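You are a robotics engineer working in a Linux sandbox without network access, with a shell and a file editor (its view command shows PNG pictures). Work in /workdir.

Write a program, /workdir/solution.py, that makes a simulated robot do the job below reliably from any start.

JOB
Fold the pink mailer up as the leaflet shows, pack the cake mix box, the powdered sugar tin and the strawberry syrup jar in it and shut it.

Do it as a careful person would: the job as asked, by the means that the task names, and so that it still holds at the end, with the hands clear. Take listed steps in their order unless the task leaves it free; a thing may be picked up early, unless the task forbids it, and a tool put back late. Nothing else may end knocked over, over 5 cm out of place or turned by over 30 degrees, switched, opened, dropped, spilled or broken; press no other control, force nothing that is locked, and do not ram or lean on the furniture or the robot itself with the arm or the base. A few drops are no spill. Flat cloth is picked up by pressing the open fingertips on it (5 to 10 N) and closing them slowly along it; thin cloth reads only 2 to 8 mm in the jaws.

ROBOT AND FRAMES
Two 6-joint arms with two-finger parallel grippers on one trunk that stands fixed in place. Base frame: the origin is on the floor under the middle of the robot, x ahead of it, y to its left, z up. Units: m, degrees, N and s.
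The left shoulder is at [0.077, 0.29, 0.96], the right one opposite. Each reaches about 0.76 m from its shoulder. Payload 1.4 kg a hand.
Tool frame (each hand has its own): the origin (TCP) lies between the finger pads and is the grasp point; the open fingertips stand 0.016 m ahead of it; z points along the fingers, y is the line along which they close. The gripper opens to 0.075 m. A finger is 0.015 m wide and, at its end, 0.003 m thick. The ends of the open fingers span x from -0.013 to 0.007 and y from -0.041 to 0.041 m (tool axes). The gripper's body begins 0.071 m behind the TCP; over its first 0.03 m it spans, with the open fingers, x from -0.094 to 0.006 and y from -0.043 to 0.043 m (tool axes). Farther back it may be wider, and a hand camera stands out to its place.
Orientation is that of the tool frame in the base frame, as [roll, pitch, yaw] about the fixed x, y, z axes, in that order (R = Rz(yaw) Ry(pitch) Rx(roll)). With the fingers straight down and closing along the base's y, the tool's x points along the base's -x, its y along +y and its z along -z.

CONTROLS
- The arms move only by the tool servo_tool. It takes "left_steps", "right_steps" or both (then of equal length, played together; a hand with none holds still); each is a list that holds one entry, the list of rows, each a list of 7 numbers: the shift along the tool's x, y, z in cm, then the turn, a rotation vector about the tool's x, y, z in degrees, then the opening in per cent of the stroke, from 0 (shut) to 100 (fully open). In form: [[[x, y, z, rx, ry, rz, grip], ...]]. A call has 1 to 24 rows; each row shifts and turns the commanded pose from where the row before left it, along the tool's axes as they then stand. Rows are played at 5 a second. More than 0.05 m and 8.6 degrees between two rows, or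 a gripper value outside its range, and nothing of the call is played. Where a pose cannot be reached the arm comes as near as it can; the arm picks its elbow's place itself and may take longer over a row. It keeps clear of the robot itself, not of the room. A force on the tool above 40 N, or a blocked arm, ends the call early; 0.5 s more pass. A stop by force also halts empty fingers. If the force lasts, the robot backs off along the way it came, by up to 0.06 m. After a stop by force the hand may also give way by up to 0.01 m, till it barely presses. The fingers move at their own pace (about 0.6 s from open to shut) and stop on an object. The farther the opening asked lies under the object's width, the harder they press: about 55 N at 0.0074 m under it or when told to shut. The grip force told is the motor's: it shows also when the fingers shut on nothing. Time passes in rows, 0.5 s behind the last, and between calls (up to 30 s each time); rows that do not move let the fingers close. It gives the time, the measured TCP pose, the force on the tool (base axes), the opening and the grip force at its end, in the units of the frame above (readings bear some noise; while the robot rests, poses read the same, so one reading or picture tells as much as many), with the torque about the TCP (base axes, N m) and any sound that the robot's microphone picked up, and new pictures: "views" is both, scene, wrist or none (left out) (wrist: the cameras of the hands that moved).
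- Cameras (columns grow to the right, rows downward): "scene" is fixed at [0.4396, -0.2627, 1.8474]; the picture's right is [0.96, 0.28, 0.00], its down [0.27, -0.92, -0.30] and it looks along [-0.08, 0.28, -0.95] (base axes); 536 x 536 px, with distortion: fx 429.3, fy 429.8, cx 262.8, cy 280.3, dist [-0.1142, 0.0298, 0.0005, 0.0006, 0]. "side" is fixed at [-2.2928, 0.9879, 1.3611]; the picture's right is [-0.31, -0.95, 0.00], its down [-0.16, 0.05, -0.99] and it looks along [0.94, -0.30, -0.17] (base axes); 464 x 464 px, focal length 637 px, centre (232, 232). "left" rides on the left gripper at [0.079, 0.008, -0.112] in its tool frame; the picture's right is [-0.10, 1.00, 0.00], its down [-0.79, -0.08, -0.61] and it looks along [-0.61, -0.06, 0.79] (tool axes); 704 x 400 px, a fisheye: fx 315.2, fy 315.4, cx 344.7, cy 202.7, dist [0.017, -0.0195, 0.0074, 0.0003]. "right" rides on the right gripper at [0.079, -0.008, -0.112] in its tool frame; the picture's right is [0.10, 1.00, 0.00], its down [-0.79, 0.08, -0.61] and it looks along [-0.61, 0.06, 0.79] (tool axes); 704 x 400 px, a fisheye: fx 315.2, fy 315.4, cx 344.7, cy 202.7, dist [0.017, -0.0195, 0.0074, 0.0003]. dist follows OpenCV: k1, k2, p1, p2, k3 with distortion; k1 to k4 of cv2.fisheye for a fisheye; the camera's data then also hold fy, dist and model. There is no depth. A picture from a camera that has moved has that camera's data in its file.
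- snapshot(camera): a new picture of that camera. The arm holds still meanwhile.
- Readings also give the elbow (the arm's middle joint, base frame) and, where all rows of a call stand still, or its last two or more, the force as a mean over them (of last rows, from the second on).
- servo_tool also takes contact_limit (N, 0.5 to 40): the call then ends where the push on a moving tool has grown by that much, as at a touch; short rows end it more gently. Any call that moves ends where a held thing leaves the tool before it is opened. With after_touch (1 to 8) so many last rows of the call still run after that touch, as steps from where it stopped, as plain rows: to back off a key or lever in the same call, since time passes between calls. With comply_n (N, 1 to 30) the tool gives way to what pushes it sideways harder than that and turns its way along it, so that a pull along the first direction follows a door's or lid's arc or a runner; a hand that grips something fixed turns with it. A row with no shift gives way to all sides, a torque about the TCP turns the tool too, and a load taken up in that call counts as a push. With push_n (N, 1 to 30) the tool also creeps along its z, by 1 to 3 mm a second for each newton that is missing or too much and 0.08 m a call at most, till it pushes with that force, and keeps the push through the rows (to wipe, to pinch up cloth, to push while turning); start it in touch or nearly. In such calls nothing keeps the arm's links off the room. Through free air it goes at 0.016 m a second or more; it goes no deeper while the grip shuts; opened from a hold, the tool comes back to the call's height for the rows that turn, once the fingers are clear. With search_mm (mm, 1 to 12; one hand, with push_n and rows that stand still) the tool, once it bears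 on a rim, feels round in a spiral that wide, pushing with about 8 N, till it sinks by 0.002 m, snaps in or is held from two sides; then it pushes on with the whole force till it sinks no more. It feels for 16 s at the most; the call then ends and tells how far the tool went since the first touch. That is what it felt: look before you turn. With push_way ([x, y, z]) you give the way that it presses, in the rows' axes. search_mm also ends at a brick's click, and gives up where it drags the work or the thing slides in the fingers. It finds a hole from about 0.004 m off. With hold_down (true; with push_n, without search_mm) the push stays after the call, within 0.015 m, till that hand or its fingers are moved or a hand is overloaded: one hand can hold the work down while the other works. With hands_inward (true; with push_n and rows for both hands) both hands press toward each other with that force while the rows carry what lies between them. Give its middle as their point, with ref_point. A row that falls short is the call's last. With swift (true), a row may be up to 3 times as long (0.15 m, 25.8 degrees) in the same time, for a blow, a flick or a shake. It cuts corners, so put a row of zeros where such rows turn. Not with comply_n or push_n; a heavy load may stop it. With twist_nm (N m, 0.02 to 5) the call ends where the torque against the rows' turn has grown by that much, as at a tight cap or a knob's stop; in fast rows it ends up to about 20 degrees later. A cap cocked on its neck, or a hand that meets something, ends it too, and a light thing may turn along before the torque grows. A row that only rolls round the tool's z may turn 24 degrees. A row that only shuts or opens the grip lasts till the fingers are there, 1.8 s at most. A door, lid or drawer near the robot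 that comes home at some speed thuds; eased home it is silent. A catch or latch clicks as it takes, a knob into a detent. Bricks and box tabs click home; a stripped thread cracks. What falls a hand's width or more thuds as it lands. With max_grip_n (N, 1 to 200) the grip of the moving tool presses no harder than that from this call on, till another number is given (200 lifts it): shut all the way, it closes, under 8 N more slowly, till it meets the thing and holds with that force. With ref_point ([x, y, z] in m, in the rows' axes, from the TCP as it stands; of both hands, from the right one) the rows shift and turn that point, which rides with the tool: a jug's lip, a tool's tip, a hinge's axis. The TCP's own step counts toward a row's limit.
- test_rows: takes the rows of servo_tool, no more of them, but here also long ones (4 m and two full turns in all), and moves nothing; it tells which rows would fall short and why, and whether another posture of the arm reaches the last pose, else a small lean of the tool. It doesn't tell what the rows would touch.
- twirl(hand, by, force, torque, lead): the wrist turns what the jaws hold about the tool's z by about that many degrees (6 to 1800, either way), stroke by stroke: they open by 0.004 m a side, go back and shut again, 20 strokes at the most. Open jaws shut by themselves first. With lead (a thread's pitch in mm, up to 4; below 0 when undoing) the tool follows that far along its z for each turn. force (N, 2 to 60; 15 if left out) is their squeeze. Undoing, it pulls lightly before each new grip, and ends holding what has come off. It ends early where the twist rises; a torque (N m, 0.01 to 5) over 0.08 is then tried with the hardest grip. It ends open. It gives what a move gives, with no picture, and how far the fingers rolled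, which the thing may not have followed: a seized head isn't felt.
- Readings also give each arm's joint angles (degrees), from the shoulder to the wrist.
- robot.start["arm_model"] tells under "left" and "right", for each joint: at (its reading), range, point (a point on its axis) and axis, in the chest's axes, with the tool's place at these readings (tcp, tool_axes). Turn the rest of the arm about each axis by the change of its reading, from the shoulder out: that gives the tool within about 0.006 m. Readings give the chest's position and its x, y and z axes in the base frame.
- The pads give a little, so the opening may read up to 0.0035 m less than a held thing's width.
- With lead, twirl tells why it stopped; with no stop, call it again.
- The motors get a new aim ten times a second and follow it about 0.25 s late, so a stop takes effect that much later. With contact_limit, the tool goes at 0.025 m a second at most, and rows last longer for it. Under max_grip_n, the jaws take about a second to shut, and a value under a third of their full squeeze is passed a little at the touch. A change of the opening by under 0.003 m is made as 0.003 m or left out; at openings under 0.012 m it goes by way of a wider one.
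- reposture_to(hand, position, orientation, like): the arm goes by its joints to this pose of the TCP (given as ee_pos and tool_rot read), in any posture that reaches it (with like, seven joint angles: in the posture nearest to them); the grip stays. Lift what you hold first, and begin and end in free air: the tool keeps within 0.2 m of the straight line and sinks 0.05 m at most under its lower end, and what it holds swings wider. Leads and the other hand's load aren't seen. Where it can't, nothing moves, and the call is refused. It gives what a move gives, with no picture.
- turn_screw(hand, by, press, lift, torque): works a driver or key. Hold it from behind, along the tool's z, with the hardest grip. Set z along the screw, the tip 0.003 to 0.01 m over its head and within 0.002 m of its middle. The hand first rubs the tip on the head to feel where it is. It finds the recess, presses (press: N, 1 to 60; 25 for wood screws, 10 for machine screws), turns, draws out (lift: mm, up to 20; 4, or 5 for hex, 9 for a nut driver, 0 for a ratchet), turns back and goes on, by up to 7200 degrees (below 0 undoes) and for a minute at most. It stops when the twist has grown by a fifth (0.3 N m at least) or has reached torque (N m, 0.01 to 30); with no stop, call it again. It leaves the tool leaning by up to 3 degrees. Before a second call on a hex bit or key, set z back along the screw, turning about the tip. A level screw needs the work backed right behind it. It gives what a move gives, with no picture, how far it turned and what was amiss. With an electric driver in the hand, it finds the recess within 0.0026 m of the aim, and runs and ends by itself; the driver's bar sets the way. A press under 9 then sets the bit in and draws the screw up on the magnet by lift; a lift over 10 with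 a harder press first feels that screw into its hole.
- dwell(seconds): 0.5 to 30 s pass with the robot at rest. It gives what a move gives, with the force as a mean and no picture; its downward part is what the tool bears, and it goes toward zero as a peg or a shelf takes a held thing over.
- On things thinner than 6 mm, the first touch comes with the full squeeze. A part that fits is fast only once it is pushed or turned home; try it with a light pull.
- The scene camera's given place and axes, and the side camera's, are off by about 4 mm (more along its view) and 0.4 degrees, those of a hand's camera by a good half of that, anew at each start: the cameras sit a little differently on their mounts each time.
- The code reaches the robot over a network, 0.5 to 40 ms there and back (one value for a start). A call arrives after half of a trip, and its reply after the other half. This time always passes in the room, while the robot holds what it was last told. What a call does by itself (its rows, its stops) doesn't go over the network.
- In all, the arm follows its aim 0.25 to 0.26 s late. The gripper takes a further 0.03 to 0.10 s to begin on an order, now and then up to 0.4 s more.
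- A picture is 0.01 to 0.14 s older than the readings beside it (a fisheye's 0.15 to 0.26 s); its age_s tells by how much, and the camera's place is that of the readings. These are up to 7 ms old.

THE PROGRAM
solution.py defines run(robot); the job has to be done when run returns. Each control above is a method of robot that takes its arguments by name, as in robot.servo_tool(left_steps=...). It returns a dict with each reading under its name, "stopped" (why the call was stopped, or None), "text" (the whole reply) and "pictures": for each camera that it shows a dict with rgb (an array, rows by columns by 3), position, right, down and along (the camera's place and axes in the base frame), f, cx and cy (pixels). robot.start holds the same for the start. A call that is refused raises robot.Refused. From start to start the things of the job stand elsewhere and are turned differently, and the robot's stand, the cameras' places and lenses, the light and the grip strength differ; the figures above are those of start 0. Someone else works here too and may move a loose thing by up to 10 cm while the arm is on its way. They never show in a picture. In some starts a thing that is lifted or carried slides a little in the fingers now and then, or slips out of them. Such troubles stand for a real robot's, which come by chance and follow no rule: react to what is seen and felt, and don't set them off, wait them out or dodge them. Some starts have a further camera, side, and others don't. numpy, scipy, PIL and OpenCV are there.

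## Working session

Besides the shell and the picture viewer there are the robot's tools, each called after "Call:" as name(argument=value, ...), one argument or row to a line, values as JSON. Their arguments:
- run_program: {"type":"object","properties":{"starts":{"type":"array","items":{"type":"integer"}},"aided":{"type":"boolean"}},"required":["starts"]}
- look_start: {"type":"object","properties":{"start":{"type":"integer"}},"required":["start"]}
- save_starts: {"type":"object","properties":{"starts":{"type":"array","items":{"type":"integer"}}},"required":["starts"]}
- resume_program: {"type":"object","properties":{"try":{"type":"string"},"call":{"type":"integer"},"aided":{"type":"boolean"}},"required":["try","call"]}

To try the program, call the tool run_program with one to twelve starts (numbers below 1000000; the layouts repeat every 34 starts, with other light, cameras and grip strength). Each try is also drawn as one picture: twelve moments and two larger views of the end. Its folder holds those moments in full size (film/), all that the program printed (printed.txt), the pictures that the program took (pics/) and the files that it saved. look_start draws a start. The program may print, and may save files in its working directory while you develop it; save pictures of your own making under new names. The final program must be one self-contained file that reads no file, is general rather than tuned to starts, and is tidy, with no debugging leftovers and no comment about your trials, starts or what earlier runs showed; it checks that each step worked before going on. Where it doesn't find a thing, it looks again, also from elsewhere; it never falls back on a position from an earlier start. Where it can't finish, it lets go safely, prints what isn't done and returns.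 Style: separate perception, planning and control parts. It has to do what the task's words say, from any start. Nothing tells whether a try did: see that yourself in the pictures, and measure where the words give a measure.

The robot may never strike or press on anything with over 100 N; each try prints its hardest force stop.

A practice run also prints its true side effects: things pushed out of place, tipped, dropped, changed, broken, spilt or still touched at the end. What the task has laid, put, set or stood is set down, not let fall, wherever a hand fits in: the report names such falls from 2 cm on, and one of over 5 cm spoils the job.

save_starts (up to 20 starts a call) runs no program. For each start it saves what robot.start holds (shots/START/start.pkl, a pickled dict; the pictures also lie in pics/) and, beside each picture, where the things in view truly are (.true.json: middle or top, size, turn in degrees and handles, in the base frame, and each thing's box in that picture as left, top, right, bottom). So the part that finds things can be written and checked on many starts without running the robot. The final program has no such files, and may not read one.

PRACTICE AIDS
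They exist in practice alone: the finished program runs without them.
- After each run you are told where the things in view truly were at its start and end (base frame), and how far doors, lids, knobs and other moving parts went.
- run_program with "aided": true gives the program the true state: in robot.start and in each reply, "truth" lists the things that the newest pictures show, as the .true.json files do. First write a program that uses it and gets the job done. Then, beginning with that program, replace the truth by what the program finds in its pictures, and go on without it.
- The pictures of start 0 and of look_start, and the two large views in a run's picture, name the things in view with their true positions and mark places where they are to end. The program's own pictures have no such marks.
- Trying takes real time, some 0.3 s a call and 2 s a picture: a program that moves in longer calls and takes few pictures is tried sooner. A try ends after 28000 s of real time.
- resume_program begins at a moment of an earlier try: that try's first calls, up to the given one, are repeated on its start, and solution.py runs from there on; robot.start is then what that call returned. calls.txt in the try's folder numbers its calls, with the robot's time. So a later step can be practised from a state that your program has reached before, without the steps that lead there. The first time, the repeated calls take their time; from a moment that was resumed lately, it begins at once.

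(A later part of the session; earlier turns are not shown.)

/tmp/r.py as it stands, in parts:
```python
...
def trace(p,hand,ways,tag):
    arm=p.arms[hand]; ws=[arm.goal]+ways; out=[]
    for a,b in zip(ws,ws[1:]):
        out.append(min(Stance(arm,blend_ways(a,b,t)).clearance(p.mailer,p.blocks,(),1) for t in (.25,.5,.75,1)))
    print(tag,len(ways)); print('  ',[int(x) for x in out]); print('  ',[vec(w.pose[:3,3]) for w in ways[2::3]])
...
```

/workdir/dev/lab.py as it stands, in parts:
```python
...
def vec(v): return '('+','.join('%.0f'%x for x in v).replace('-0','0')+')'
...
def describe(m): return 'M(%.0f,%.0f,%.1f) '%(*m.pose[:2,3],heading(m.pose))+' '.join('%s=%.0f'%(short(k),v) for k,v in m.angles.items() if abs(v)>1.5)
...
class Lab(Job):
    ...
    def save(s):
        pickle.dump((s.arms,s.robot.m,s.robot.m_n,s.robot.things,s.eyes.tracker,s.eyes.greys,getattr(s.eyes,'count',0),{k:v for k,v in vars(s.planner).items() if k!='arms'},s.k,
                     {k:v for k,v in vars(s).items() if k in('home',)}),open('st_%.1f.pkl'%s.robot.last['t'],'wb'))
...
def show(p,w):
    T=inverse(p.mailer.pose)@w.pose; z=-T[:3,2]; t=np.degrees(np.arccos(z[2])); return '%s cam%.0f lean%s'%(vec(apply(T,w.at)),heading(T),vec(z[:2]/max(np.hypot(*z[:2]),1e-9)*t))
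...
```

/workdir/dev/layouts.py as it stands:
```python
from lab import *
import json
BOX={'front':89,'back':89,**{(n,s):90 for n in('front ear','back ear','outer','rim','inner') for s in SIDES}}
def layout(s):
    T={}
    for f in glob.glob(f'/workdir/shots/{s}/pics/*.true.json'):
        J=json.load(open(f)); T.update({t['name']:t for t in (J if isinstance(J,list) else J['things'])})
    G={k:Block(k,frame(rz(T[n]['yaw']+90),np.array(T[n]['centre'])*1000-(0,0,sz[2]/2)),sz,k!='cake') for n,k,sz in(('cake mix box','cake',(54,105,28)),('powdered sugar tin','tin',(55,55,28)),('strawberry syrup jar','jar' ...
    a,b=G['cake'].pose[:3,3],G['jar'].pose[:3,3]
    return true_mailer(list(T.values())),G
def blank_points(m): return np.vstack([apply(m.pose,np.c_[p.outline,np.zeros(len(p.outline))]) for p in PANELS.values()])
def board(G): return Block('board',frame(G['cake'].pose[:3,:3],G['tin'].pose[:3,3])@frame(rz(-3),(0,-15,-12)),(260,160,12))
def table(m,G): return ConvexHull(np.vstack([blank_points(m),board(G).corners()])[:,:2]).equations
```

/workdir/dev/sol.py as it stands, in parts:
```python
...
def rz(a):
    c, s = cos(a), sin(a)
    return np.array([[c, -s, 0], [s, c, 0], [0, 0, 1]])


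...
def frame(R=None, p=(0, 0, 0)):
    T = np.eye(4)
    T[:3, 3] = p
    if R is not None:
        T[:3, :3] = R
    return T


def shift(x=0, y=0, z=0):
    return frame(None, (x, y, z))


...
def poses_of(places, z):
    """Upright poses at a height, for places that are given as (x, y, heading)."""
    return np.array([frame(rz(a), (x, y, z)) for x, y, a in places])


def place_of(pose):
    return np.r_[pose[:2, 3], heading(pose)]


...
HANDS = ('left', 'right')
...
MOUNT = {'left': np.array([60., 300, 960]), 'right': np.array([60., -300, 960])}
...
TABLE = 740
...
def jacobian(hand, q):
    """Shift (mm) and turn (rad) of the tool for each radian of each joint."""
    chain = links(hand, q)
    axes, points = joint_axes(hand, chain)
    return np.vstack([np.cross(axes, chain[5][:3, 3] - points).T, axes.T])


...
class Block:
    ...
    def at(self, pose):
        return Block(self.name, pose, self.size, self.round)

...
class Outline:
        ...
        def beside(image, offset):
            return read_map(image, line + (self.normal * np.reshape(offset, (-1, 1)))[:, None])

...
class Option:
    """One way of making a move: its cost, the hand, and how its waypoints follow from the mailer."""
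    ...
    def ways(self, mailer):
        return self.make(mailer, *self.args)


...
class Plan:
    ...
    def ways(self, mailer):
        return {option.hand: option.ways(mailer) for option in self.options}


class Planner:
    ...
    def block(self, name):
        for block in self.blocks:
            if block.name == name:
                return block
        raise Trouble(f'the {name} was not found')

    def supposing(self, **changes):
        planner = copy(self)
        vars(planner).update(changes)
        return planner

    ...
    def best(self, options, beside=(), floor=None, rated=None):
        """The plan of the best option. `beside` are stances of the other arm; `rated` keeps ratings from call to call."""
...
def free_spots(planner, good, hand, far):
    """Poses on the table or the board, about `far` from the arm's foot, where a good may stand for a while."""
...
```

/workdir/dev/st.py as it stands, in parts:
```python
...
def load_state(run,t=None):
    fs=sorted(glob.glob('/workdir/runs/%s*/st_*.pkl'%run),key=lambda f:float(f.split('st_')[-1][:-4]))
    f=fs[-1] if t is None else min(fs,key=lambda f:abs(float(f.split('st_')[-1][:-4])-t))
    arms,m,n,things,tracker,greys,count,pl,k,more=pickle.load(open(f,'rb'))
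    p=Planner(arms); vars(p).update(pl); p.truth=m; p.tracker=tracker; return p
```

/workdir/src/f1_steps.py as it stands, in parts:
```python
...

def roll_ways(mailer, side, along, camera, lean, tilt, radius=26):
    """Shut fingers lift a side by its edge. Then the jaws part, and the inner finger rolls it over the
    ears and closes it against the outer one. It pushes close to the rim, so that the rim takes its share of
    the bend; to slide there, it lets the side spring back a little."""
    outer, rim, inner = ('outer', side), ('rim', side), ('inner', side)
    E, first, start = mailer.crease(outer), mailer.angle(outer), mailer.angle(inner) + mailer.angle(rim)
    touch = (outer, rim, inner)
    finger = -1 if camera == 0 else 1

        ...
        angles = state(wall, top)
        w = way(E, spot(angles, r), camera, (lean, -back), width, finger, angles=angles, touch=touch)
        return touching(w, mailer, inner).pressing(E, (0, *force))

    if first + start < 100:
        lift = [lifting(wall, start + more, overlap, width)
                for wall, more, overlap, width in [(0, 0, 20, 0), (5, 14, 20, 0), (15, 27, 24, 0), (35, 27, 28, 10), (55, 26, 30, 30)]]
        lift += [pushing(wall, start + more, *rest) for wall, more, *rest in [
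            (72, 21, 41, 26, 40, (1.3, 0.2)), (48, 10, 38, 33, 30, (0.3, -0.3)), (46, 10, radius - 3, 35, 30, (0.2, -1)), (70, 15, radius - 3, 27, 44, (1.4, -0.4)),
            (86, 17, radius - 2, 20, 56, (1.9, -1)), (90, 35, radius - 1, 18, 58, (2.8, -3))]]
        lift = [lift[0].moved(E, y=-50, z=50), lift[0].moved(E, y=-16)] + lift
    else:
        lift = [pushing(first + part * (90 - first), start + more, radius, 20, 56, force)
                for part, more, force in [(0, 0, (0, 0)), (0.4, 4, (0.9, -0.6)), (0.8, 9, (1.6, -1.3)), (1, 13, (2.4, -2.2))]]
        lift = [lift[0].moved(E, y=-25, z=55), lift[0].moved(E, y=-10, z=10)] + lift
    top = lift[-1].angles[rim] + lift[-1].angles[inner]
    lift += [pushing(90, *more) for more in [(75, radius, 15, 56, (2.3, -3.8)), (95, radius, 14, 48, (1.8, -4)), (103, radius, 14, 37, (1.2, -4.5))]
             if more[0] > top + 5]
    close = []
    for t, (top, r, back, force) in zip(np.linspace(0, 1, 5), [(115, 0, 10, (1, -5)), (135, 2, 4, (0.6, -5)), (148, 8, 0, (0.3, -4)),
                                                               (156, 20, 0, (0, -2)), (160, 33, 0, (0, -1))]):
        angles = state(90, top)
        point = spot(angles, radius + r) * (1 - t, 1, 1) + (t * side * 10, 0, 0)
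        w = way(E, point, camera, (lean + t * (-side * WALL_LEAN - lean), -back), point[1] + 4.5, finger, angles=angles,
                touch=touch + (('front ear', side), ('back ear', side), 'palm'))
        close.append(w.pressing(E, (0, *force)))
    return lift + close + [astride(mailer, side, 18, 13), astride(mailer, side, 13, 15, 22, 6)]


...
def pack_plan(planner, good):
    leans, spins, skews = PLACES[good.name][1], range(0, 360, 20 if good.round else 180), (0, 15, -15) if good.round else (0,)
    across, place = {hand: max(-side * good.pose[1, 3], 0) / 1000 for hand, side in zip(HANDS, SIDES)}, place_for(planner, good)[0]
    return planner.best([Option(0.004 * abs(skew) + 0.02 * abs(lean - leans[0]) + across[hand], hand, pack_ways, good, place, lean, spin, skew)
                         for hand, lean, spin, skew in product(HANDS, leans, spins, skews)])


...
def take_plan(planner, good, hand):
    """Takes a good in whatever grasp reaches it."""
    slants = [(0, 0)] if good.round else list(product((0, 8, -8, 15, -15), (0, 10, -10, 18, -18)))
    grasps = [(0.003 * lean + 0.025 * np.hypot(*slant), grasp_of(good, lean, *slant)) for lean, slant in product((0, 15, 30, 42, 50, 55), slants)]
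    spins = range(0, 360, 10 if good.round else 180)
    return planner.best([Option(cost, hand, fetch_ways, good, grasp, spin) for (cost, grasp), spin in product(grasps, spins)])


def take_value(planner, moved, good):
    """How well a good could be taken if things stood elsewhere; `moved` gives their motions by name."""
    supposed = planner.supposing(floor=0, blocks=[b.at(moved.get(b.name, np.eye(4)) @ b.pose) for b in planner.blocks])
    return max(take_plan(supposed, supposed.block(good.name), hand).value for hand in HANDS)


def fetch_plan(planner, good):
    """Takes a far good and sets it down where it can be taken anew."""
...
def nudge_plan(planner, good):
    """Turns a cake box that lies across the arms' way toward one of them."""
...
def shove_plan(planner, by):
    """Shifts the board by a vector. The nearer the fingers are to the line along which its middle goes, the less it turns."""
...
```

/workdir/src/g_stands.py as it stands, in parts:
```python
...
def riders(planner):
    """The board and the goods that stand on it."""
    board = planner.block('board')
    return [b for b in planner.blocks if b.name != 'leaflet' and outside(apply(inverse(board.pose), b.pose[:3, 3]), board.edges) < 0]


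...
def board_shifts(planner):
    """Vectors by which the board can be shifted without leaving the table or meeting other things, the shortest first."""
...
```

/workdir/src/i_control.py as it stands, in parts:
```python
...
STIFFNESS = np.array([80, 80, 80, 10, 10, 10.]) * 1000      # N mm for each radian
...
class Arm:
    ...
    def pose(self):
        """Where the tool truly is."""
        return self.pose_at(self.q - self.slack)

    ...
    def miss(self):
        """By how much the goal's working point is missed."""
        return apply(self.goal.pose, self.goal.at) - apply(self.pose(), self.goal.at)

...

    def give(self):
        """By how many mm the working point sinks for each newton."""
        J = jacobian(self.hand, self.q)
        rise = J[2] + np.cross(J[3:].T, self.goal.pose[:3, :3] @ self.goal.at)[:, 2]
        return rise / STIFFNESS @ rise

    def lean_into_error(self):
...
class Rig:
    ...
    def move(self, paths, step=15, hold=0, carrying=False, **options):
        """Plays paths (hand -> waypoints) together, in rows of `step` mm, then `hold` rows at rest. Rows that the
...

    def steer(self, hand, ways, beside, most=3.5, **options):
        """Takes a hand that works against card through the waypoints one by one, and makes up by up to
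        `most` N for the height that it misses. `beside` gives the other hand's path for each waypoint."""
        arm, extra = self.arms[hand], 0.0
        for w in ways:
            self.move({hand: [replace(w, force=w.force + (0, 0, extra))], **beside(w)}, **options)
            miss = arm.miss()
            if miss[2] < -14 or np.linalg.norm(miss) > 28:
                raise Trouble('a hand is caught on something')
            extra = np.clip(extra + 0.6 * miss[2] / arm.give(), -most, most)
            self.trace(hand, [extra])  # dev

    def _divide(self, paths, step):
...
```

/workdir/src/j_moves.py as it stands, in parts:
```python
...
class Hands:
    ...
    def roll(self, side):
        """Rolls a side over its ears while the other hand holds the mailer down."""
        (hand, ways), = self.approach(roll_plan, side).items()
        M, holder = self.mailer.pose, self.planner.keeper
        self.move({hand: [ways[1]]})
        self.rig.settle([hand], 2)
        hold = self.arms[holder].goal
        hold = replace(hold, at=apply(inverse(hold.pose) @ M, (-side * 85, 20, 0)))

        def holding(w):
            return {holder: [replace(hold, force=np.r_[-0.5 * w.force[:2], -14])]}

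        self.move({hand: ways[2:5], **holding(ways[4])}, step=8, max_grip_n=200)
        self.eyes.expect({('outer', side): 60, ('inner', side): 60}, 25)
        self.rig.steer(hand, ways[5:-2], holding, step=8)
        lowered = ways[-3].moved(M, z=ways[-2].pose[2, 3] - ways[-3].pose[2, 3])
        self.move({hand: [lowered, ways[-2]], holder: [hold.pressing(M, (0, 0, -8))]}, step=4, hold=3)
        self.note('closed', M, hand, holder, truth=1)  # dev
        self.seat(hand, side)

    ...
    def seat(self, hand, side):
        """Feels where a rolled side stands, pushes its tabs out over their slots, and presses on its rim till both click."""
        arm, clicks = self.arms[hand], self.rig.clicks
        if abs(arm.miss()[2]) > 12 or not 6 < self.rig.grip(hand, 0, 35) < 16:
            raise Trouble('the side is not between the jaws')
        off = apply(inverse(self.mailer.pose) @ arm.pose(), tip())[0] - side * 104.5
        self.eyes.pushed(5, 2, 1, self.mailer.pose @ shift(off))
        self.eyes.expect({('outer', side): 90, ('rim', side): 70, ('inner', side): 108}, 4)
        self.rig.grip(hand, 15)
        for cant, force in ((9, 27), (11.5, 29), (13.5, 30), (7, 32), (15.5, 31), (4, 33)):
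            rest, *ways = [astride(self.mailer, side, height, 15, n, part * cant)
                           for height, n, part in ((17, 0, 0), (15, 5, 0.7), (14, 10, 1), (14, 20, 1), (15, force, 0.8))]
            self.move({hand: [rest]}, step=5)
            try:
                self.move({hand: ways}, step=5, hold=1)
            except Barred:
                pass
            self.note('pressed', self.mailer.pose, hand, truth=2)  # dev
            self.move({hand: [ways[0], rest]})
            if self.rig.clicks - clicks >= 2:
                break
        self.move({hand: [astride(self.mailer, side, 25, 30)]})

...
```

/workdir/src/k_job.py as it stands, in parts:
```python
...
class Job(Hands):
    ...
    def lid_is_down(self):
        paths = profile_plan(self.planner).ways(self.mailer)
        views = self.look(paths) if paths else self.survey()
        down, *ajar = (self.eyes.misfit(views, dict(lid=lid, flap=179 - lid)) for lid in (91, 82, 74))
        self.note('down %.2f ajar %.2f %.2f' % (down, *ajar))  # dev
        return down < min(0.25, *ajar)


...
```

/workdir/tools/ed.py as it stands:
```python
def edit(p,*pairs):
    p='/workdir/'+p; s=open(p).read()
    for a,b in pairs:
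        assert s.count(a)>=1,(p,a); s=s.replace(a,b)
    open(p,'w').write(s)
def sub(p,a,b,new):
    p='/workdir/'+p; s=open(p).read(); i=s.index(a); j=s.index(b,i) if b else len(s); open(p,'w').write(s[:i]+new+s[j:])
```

```bash
cd /workdir; cat > /tmp/e4.py <<'EOF'
from ed import *
edit('src/i_control.py',
('''    def give(self):
        """By how many mm the working point sinks for each newton."""
        J = jacobian(self.hand, self.q)
        rise = J[2] + np.cross(J[3:].T, self.goal.pose[:3, :3] @ self.goal.at)[:, 2]
        return rise / STIFFNESS @ rise
''','''    def give(self, direction):
        """By how many mm the working point gives way in a direction for each newton."""
        J = jacobian(self.hand, self.q)
        lever = (J[:3].T + np.cross(J[3:].T, self.goal.pose[:3, :3] @ self.goal.at)) @ direction
        return lever / STIFFNESS @ lever
'''),
('''    def steer(self, hand, ways, beside, most=3.5, **options):
        """Takes a hand that works against card through the waypoints one by one, and makes up by up to
        `most` N for the height that it misses. `beside` gives the other hand's path for each waypoint."""
        arm, extra = self.arms[hand], 0.0
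        for w in ways:
            self.move({hand: [replace(w, force=w.force + (0, 0, extra))], **beside(w)}, **options)
''','''    def steer(self, hand, ways, beside, back, most=3.5, **options):
        """Takes a hand that works against card through the waypoints one by one. By up to `most` N it makes up for
        the height that it misses, and is held `back` if it runs ahead. `beside` gives the other hand's path for each waypoint."""
        arm, axes, extra = self.arms[hand], np.array([(0, 0, 1), back]), np.zeros(2)
        for w in ways:
            self.move({hand: [replace(w, force=w.force + extra @ axes)], **beside(w)}, **options)
'''),
("""            extra = np.clip(extra + 0.6 * miss[2] / arm.give(), -most, most)
            self.trace(hand, [extra])  # dev
""","""            extra = np.clip(extra + [0.6 * miss @ axis / arm.give(axis) for axis in axes], (-most, 0), most)
            self.trace(hand, 10 * extra)  # dev
"""))
edit('src/j_moves.py',
("self.rig.steer(hand, ways[5:-2], holding, step=8)","self.rig.steer(hand, ways[5:-2], holding, side * M[:3, 0], step=8)"),
("if abs(arm.miss()[2]) > 12 or not","if abs(arm.miss()[2]) > 22 or not"))
edit('src/f1_steps.py',
("lean, tilt, radius=26):","lean, tilt, radius=24):"),
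("""[(115, 0, 10, (1, -5)), (135, 2, 4, (0.6, -5)), (148, 8, 0, (0.3, -4)),
                                                               (156, 20, 0, (0, -2)), (160, 33, 0, (0, -1))]""",
"""[(115, 1, 10, (1, -5)), (135, 4, 4, (0.6, -5)), (148, 10, 0, (0.3, -4)),
                                                               (156, 22, 0, (0, -2)), (160, 35, 0, (0, -1))]"""),
("(46, 10, radius - 3, 35, 30, (0.2, -1)), (70, 15, radius - 3, 27,","(46, 10, radius - 1, 35, 30, (0.2, -1)), (70, 15, radius - 2, 27,"))
EOF
PYTHONPATH=tools python3 /tmp/e4.py; grep -n "give()" src/*.py; cat dev/st.py; sed -n '/^def take_ways/,/^def shove_ways/p' src/f1_steps.py | head -150; sed -n '/^== 11 /,$p' runs/105_start315/log.txt | head -12; ls runs/105_start315/st_6*
```

```text
from lab import *
def load_state(run,t=None):
    fs=sorted(glob.glob('/workdir/runs/%s*/st_*.pkl'%run),key=lambda f:float(f.split('st_')[-1][:-4]))
    f=fs[-1] if t is None else min(fs,key=lambda f:abs(float(f.split('st_')[-1][:-4])-t))
    arms,m,n,things,tracker,greys,count,pl,k,more=pickle.load(open(f,'rb'))
    p=Planner(arms); vars(p).update(pl); p.truth=m; p.tracker=tracker; return p
def take_ways(grasp, source):
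    down = set_at(grasp, source, shy=SHY)
    return [down.moved(down.pose, z=-15).moved(source, z=50), down]


def place_for(planner, good):
    """A good's place in the box, and the gap that it has there before and behind it: midway between its neighbours."""
    to_box, (x, y) = inverse(planner.mailer.pose), PLACES[good.name][0]
    low, high = FREE_DEPTH + good.size[1] / 2 * np.array([1, -1])
    for other in GOODS:
        if good.round and other.round and other.name != good.name:
            block = planner.block(other.name)
            ox, oy = PLACES[other.name][0] if block.packed is None else (to_box @ block.pose)[:2, 3]
            reach = np.sqrt(max((good.size[0] + other.size[0]) ** 2 / 4 - (x - ox) ** 2, 0))
            low, high = (low, oy - reach) if oy > y else (oy + reach, high)
    return np.array([x, np.clip((low + high) / 2, y - 4, y + 4)]), (high - low) / 2


def misplaced(planner, good):
    """Whether a good in the box stands in the way of the flap, or of a good that is still to come."""
    others = [b for b in planner.blocks if b.round and good.round and b is not good and b.packed is None]
    return (apply(inverse(planner.mailer.pose), good.corners())[:, 1].min() < FREE_DEPTH[0] + 2 or
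            any(place_for(planner, other)[1] < 4.5 for other in others))


def put_ways(mailer, good, place, lean, skew):
    """From over the box down to a place in it. The front one of the round goods keeps forward on its way."""
    target = mailer.pose @ frame(rz(skew), (*place, CARD))
    put = set_at(grasp_of(good, lean), target, width=good.size[0] + 7, room=1, touch=tuple(PLACES))
    return [put.moved(target, y=-20, z=100), put.moved(target, y=-3 * (place[1] < 15), z=52), put]


def pack_ways(mailer, good, place, lean, spin, skew):
    """Take a good from where it stands, and set it in its place in the box."""
    return take_ways(grasp_of(good, lean), good.pose @ frame(rz(spin))) + put_ways(mailer, good, place, lean, skew)


def pack_plan(planner, good):
    leans, spins, skews = PLACES[good.name][1], range(0, 360, 20 if good.round else 180), (0, 15, -15) if good.round else (0,)
    across, place = {hand: max(-side * good.pose[1, 3], 0) / 1000 for hand, side in zip(HANDS, SIDES)}, place_for(planner, good)[0]
    return planner.best([Option(0.004 * abs(skew) + 0.02 * abs(lean - leans[0]) + across[hand], hand, pack_ways, good, place, lean, spin, skew)
                         for hand, lean, spin, skew in product(HANDS, leans, spins, skews)])


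def adjust_ways(mailer, good, now, place, lean, part):
    """Jaws that take a good in the box, a `part` of the way from its place to where it is `now`, and slide it there."""
    spot = np.array([now[0], place[1] + part * (now[1] - place[1])])
    down, up = (put_ways(mailer, good, p, lean, 0) for p in (spot, spot + place - now))
    return [replace(w, width=good.size[0] + 12) for w in down] + up[::-1]


def adjust_plan(planner, good):
    now, leans = (inverse(planner.mailer.pose) @ good.pose)[:2, 3], PLACES[good.name][1]
    return planner.best([Option(0.5 * (1 - part) + 0.02 * abs(lean - leans[0]), hand, adjust_ways, good, now, place_for(planner, good)[0], lean, part)
                         for hand, lean, part in product(HANDS, (*leans, leans[0] - 5), (1, 0.75, 0.5, 0.3))])


def free_spots(planner, good, hand, far):
    """Poses on the table or the board, about `far` from the arm's foot, where a good may stand for a while."""
    board = planner.block('board')
    spots = np.array(list(product(range(280, 700, 20), range(-560, 560, 20), [TABLE])), float)
    radial = np.degrees(np.arctan2(*(spots - MOUNT[hand]).T[1::-1]))
    rim = np.vstack([good.outline, (good.outline + np.roll(good.outline, 1, 0)) / 2])
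    poses, worth = [], []
    for spin in (0,) if good.round else (0, 30, -30, 60, -60):
        turns = np.array([rz(a - 90 + spin) for a in radial])
        feet = spots[:, None] + (turns[:, :, :2] @ rim.T).transpose(0, 2, 1)
        on_board = -outside(apply(inverse(board.pose), spots), board.edges) - 35
        room = np.minimum(outside(apply(inverse(board.pose), feet), board.edges).min(1) - 12, -outside(spots, planner.table) - 25)
        room = np.minimum(np.maximum(room, on_board), outside(apply(inverse(planner.mailer.pose), feet), EDGES[0]).min(1) - 50)
        room = np.minimum(room, np.linalg.norm((spots - good.pose[:3, 3])[:, :2], axis=1) - 25)
        for b in planner.blocks:
            if b is not good and b is not board:
                room = np.minimum(room, outside(apply(inverse(b.pose), feet), b.edges).min(1) - 15)
        for k in np.flatnonzero(room > 0):
            poses.append(frame(turns[k], spots[k] + (0, 0, board.size[2] * (on_board[k] > 0))))
            worth.append(min(room[k], 25) - 0.15 * abs(np.linalg.norm(spots[k, :2] - MOUNT[hand][:2]) - far) - 0.2 * abs(spin))
    chosen = []
    for k in np.argsort(worth)[::-1]:
        if len(chosen) < 10 and all(max(np.divide(apart(poses[k], c), (45, 20))) > 1 for c in chosen):
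            chosen.append(poses[k])
    return chosen


def fetch_ways(_, good, grasp, spin, target=None):
    """Take a good and, if there is a target, set it down there."""
    ways = take_ways(grasp, good.pose @ frame(rz(spin)))
    if target is not None:
        over, put = take_ways(replace(grasp, width=min(OPEN, good.size[0] + 14)), target)
        ways += [over, put.moved(target, z=25), put]
    return ways


def take_plan(planner, good, hand):
    """Takes a good in whatever grasp reaches it."""
    slants = [(0, 0)] if good.round else list(product((0, 8, -8, 15, -15), (0, 10, -10, 18, -18)))
    grasps = [(0.003 * lean + 0.025 * np.hypot(*slant), grasp_of(good, lean, *slant)) for lean, slant in product((0, 15, 30, 42, 50, 55), slants)]
    spins = range(0, 360, 10 if good.round else 180)
    return planner.best([Option(cost, hand, fetch_ways, good, grasp, spin) for (cost, grasp), spin in product(grasps, spins)])


def take_value(planner, moved, good):
    """How well a good could be taken if things stood elsewhere; `moved` gives their motions by name."""
    supposed = planner.supposing(floor=0, blocks=[b.at(moved.get(b.name, np.eye(4)) @ b.pose) for b in planner.blocks])
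    return max(take_plan(supposed, supposed.block(good.name), hand).value for hand in HANDS)


def fetch_plan(planner, good):
    """Takes a far good and sets it down where it can be taken anew."""
    for plan in sorted((take_plan(planner, good, hand) for hand in HANDS), key=lambda p: -p.value):
        for take in plan.options:
            lean = np.degrees(np.arccos(-take.args[1].pose[2, 2]))
            for spot in free_spots(planner, good, take.hand, np.interp(lean, [30, 55], [440, 560])):
                puts = planner.best([Option(take.cost, take.hand, fetch_ways, *take.args, spot @ frame(rz(spin)))
                                     for spin in range(0, 360, 20 if good.round else 180)], floor=min(plan.value, 0.6 - take.cost) - 0.01)
                if puts.options and pack_plan(planner.supposing(floor=0.4), good.at(spot)).options:
                    return puts
    return Plan(planner.floor)


def resting_on(planner, pose, margin):
    """The board, if a good with this pose has its middle so far inside of that."""
    board = planner.block('board')
    return board if outside(apply(inverse(board.pose), pose[:3, 3]), board.edges) < -margin else None


def nudge_ways(_, place, camera, lean, good):
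    """Shut fingertips push one end of the cake box aside, so that it turns."""
    start = way(good.pose, (*place, 13), camera, lean, touch=('board',), room=5, shy=SHY)
    end = replace(start.moved(good.pose, x=-np.sign(place[0]) * 48, y=-np.sign(place[1]) * 6), touch=('board', good.name))
    return [start.moved(good.pose, z=50), start, end.pressing(good.pose, (-np.sign(place[0]), 0, 0))]


def nudge_plan(planner, good):
    """Turns a cake box that lies across the arms' way toward one of them."""
    plans, now = [Plan(planner.floor)], take_value(planner, {}, good)
    others = [b for b in planner.blocks if b.name in PLACES and b is not good]
    for face, end in product(SIDES, SIDES):
        motion = good.pose @ about(rz(face * end * 21), (0, -end * 70, 0)) @ inverse(good.pose)
        foot = apply(motion @ good.pose, np.c_[np.vstack([good.outline, good.outline * (1, 0)]), np.zeros(8)])
        gain = take_value(planner, {good.name: motion}, good) - now
        stays = resting_on(planner, motion @ good.pose, 15) is resting_on(planner, good.pose, 0)
        if gain > 0.15 and stays and all(outside(apply(inverse(b.pose), foot), b.edges).min() > 0 for b in others):
            plan = planner.supposing(floor=0.3).best([o for hand in HANDS for o in hold_options(
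                good.pose, hand, [(face * 43, end * 42)], nudge_ways, good, tilts=(22, 40, 50))])
            plans += [Plan(min(plan.value, now + gain), plan.options)] * bool(plan.options)
    return max(plans, key=lambda p: p.value)


def shove_ways(_, place, camera, lean, board, by):
== 11 pack() t=637 call 629 cpu 129
   find board 077r 0.60 (651,-21,54,0) d(-8,-4)
   find cake 077r 0.82 (604,-86,-123,12) d(-4,-1)
   find tin 077r 0.69 (669,-23,54,12) d(-5,-1)
   find jar 077r 0.90 (692,58,54,12) d(-8,-4)
   find cake 078r 0.87 (607,-85,-123,11) d(-1,0)
 -636643 s: transfer broke off: the hands do not reach the cake
   find cake 079r 0.89 (605,-85,-124,9) d(-3,0)
 -639662 s: transfer broke off: the hands do not reach the cake
   find cake 080r 0.89 (608,-85,-124,11) d(0,0)
 -642679 s: transfer broke off: the hands do not reach the cake
   find cake 081r 0.86 (607,-84,-124,7) d(-1,1)
runs/105_start315/st_636.6.pkl
runs/105_start315/st_643.1.pkl
runs/105_start315/st_661.7.pkl
runs/105_start315/st_679.3.pkl
```

```bash
cd /workdir; cat > /tmp/t4.py <<'EOF'
import sys; sys.path.insert(0,'/workdir/dev')
from st import *
p=load_state('105_start315',643.1)
for b in p.blocks: print(b.name,vec(place_of(b.pose)),b.size)
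print(describe(p.mailer))
good=p.block('cake')
for g in ('cake','tin','jar'):
    G=p.block(g); print(g,'direct %.2f'%pack_plan(p,G).value,'fetch %.2f'%fetch_plan(p,G).value,'take',['%.2f'%take_plan(p,G,h).value for h in HANDS])
sh=list(board_shifts(p)); print(len(sh))
for by in sh:
    if np.linalg.norm(by)>40: print(vec(by[:2]),'%.2f'%take_value(p,{b.name:shift(*by) for b in riders(p)},good),'%.2f'%shove_plan(p,by).value,end=' | ')
print(); print(nudge_plan(p,good).value)
print(vec(p.table[:,2]), MOUNT)
EOF
time python3 /tmp/t4.py; sed -n '/^def packing_move/,$p' src/g_stands.py; sed -n '/^PLACES/,/^def take_ways/p' src/f1_steps.py;  sed -n '/^def shove_ways/,/^def shove_plan/p' src/f1_steps.py
```

```text
leaflet (574,489,-40) [424. 170. 265.]
board (651,-21,54) [260. 160.  12.]
cake (607,-85,-123) [ 54. 105.  28.]
tin (669,-23,54) [55. 55. 28.]
jar (692,58,54) [45. 45. 43.]
M(377,32,-89.7) fr=90 ba=90 li=-2 r.frea=90 r.baea=90 r.ou=90 r.ri=90 r.in=90 l.frea=90 l.baea=90 l.ou=90 l.ri=90 l.in=90
cake direct -0.60 fetch -0.60 take ['-0.60', '0.50']
tin direct 0.37 fetch 0.85 take ['-0.60', '0.85']
jar direct -0.60 fetch 0.49 take ['0.83', '-0.60']
65
(45,0) 0.53 0.02 | (42,15) 0.46 0.05 | (34,29) 0.46 0.41 | (23,39) 0.00 0.69 | (8,44) 0.00 0.84 | (-8,44) 0.00 0.79 | (-22,39) 0.00 0.77 | (-34,29) 0.00 0.57 | (-42,15) 0.00 0.44 | (-45,0) 0.00 0.39 | (-42,-15) 0.00 0.32 | (-34,-29) 0.00 0.34 | (-23,-39) 0.55 0.42 | (-8,-44) 0.49 0.59 | (8,-44) 0.59 0.28 | (23,-39) 0.82 0.59 | (34,-29) 0.67 0.21 | (42,-15) 0.55 0.17 | (60,0) 0.55 -0.33 | (56,21) 0.29 0.02 | (46,39) 0.00 0.02 | (30,52) 0.00 0.33 | (10,59) 0.00 0.71 | (-10,59) 0.00 0.79 | (-30,52) 0.00 0.77 | (-46,39) 0.00 0.57 | (-46,-39) 0.00 -0.19 | (-30,-52) 0.41 -0.07 | (-10,-59) 0.63 0.27 | (10,-59) 0.78 0.09 | (30,-52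) 0.87 0.15 | (56,-21) 0.67 -0.33 | (75,27) 0.29 -0.46 | (61,51) 0.00 0.04 | (40,69) 0.00 0.22 | (14,79) 0.00 0.71 | (-14,79) 0.00 0.79 | (-40,69) 0.00 0.77 | (-40,-69) 0.51 -0.24 | (-14,-79) 0.56 -0.04 | (99,36) 0.05 -0.60 | (80,67) 0.00 -0.46 | (53,91) 0.00 -0.30 | (18,103) 0.00 0.26 | (-18,103) 0.00 0.64 | (-53,-91) 0.55 -0.16 | (-18,-103) 0.55 -0.01 | 
-0.6
(-207,-800,-828,-617,22,-87,65,33,131,178,194,196,43,129,177,146) {'left': array([ 60., 300., 960.]), 'right': array([  60., -300.,  960.])}
def packing_move(planner, good, enough):
    """What to do next to get a good into the box: 'carry' or 'turn' it by a plan, or 'shift' the board by a vector.
    It goes straight into the box if that is worth `enough`."""
    direct = pack_plan(planner, good)
    if direct.value > enough:
        return 'carry', direct
    fetch = fetch_plan(planner, good)
    if fetch.value > 0.45:
        return 'carry', fetch
    plan = max(direct, fetch, key=lambda p: p.value)
    by, value = nearing_shift(planner, good, max(plan.value, 0) + 0.1)
    turn_plan = Plan(0) if good.round or value > 0.45 else nudge_plan(planner, good)
    if turn_plan.options:
        return 'turn', turn_plan
    return ('carry', plan) if by is None else ('shift', by)


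def next_stop(planner, target):
    """Where to slide the mailer next on its way to the target pose, keeping off the other things."""
    start, end = place_of(planner.mailer.pose), place_of(target)
    detours = np.random.default_rng(0).normal(0, 1, (120, 3)) * np.outer(np.linspace(0, 1, 120), (70, 70, 18))
    wanted = min(*margins(planner, [start, end]), 12)

    def cost(detour):
        via = (start + end) / 2 + detour
        tight = wanted - margins(planner, np.vstack([np.linspace(start, via, 6), np.linspace(via, end, 6)])).min()
        return max(tight - 2, 0) + 0.05 * np.linalg.norm(detour * (1, 1, 3))

    detour = min(detours, key=cost)
    leg = (start + end) / 2 + detour - start if detour.any() else end - start
    return poses_of([start + leg / np.ceil(max(np.linalg.norm(leg[:2]) / 170, abs(leg[2]) / 36, 1e-3))], TABLE)[0]
PLACES = {'tin': ((32, 28), (38, 42)), 'cake': ((-32, 4), (26, 32)), 'jar': ((37, -28), (21, 26))}
FREE_DEPTH = np.array([-59.5, 63.5])      # from behind the tucked flap to the back wall
WEIGHT = {'cake': 1.9, 'tin': 0.8, 'jar': 1.0}       # N
SHY = 16        # a light touch on the open lid would tip the box over


def grasp_of(good, lean, tilt=0, skew=0):
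    """Open jaws round a good that stands at the origin, across its width."""
    F = frame(rz(skew) @ ry(tilt), (0, 0, good.size[2] - np.interp(lean, [45, 60], [17, 13])))
    return way(F, (0, 1.5 + lean / 7, 0), -90, (0, -lean), min(OPEN, good.size[0] + 22), touch=(good.name, 'board'), room=6)


def set_at(grasp, pose, **changes):
    return replace(grasp, pose=pose @ grasp.pose, **changes)


def take_ways(grasp, source):
def shove_ways(_, place, camera, lean, board, by):
    """Shut fingertips press on the board and take it along."""
    down = replace(press_way(board.pose @ shift(z=board.size[2]), place, camera, lean, ('board',)), shy=SHY)
    along = [replace(down.moved(np.eye(4), *by * t), touch=('board', 'palm', *PLACES)) for t in (0.5, 1)]
    return [down.moved(board.pose, z=45), down] + along + [along[-1].moved(board.pose, z=45)]


def shove_plan(planner, by):
real	1m38.874s
user	1m35.864s
sys	0m0.193s
```

```bash
cd /workdir; python3 -c "
from PIL import Image
import glob
f=sorted(glob.glob('runs/105_start315/film/*'))[-1]; im=Image.open(f); print(im.size); im.resize((640,640)).save('/tmp/a.png')"
```

```text
(640, 400)
```

View /tmp/a.png

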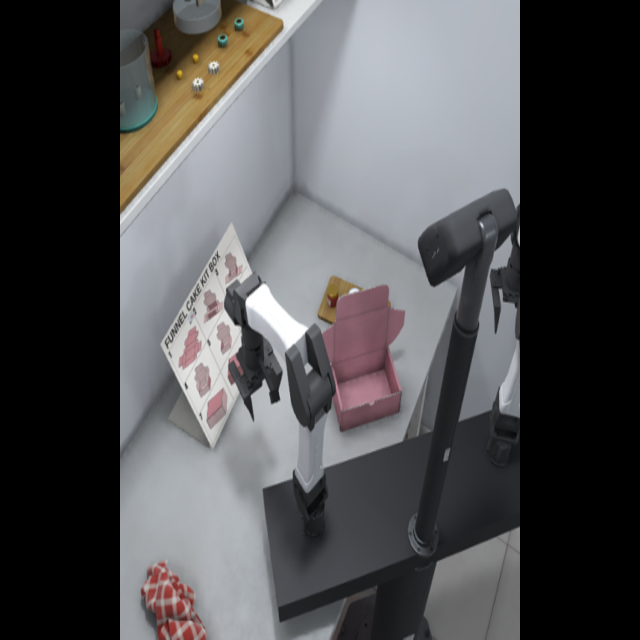

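```bash
cd /workdir; cat > /tmp/t4.py <<'EOF'
import sys; sys.path.insert(0,'/workdir/dev')
from st import *
p=load_state('105_start315',643.1)
good=p.block('cake')
def tell(tag,q):
    t=time.process_time(); G=q.block('cake'); print(tag,'direct %.2f'%pack_plan(q,G).value,'fetch %.2f'%fetch_plan(q,G).value,'take %.2f'%take_plan(q,G,'right').value,'spots',len(free_spots(q,G,'right',500)),'%.0fs'%(time.process_time()-t))
for x,y in((380,95),(380,125),(380,160)):
    tell((x,y),p.supposing(mailer=replace(p.mailer,pose=poses_of([(x,y,-90)],TABLE)[0])))
tell('no tin',p.supposing(blocks=[b for b in p.blocks if b.name!='tin']))
for by in((23,-39,0),(-10,-59,0),(-23,-39,0)):
    r=riders(p); tell(by,p.supposing(blocks=[b.at(shift(*by)@b.pose) if b in r else b for b in p.blocks]))
pl=take_plan(p,good,'right'); o=pl.options[0]; print(o.cost,show(p,o.ways(p.mailer)[1]))
lean=np.degrees(np.arccos(-o.args[1].pose[2,2])); print(lean)
for spot in free_spots(p,good,'right',np.interp(lean,[30,55],[440,560])):
    puts=p.best([Option(o.cost,o.hand,fetch_ways,*o.args,spot@frame(rz(spin))) for spin in (0,180)])
    print(vec(place_of(spot)),'%.2f %.2f'%(puts.value,pack_plan(p,good.at(spot)).value))
EOF
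time python3 /tmp/t4.py
```

```text
(380, 95) direct -0.60 fetch -0.60 take 0.50 spots 10 1s
(380, 125) direct -0.60 fetch -0.60 take 0.50 spots 10 1s
(380, 160) direct -0.60 fetch -0.60 take 0.58 spots 10 0s
no tin direct -0.60 fetch -0.60 take 0.50 spots 10 0s
(23, -39, 0) direct -0.60 fetch 0.86 take 0.86 spots 10 0s
(-10, -59, 0) direct -0.60 fetch -0.60 take 0.63 spots 10 0s
(-23, -39, 0) direct -0.60 fetch -0.60 take 0.55 spots 10 0s
0.4956939094329987 (121,231,23) cam-137 lean(0,-21)
21.090581178999095
(280,280,-21) -0.60 1.00
(340,280,-26) -0.60 1.00
(280,280,9) -0.60 1.00
(280,280,-51) -0.60 -0.07
(400,280,-30) -0.60 -0.60
(280,240,-82) -0.60 -0.60
(280,340,-19) -0.60 1.00
(340,280,-56) -0.60 1.00
(340,280,4) -0.60 1.00
(580,160,-49) -0.60 -0.60
real	0m4.183s
user	0m3.796s
sys	0m0.231s
```

```bash
cd /workdir; ls; wc -l src/*.py
```

```text
dev
keep
pics
runs
shots
solution.py
src
start0
states
tools
v
   115 src/a_geometry.py
   127 src/b_robot.py
   130 src/c_mailer.py
   485 src/d_perception.py
   110 src/e_eyes.py
   277 src/f0_planning.py
   619 src/f1_steps.py
   185 src/g_stands.py
   306 src/i_control.py
   554 src/j_moves.py
   313 src/k_job.py
  3221 total
```

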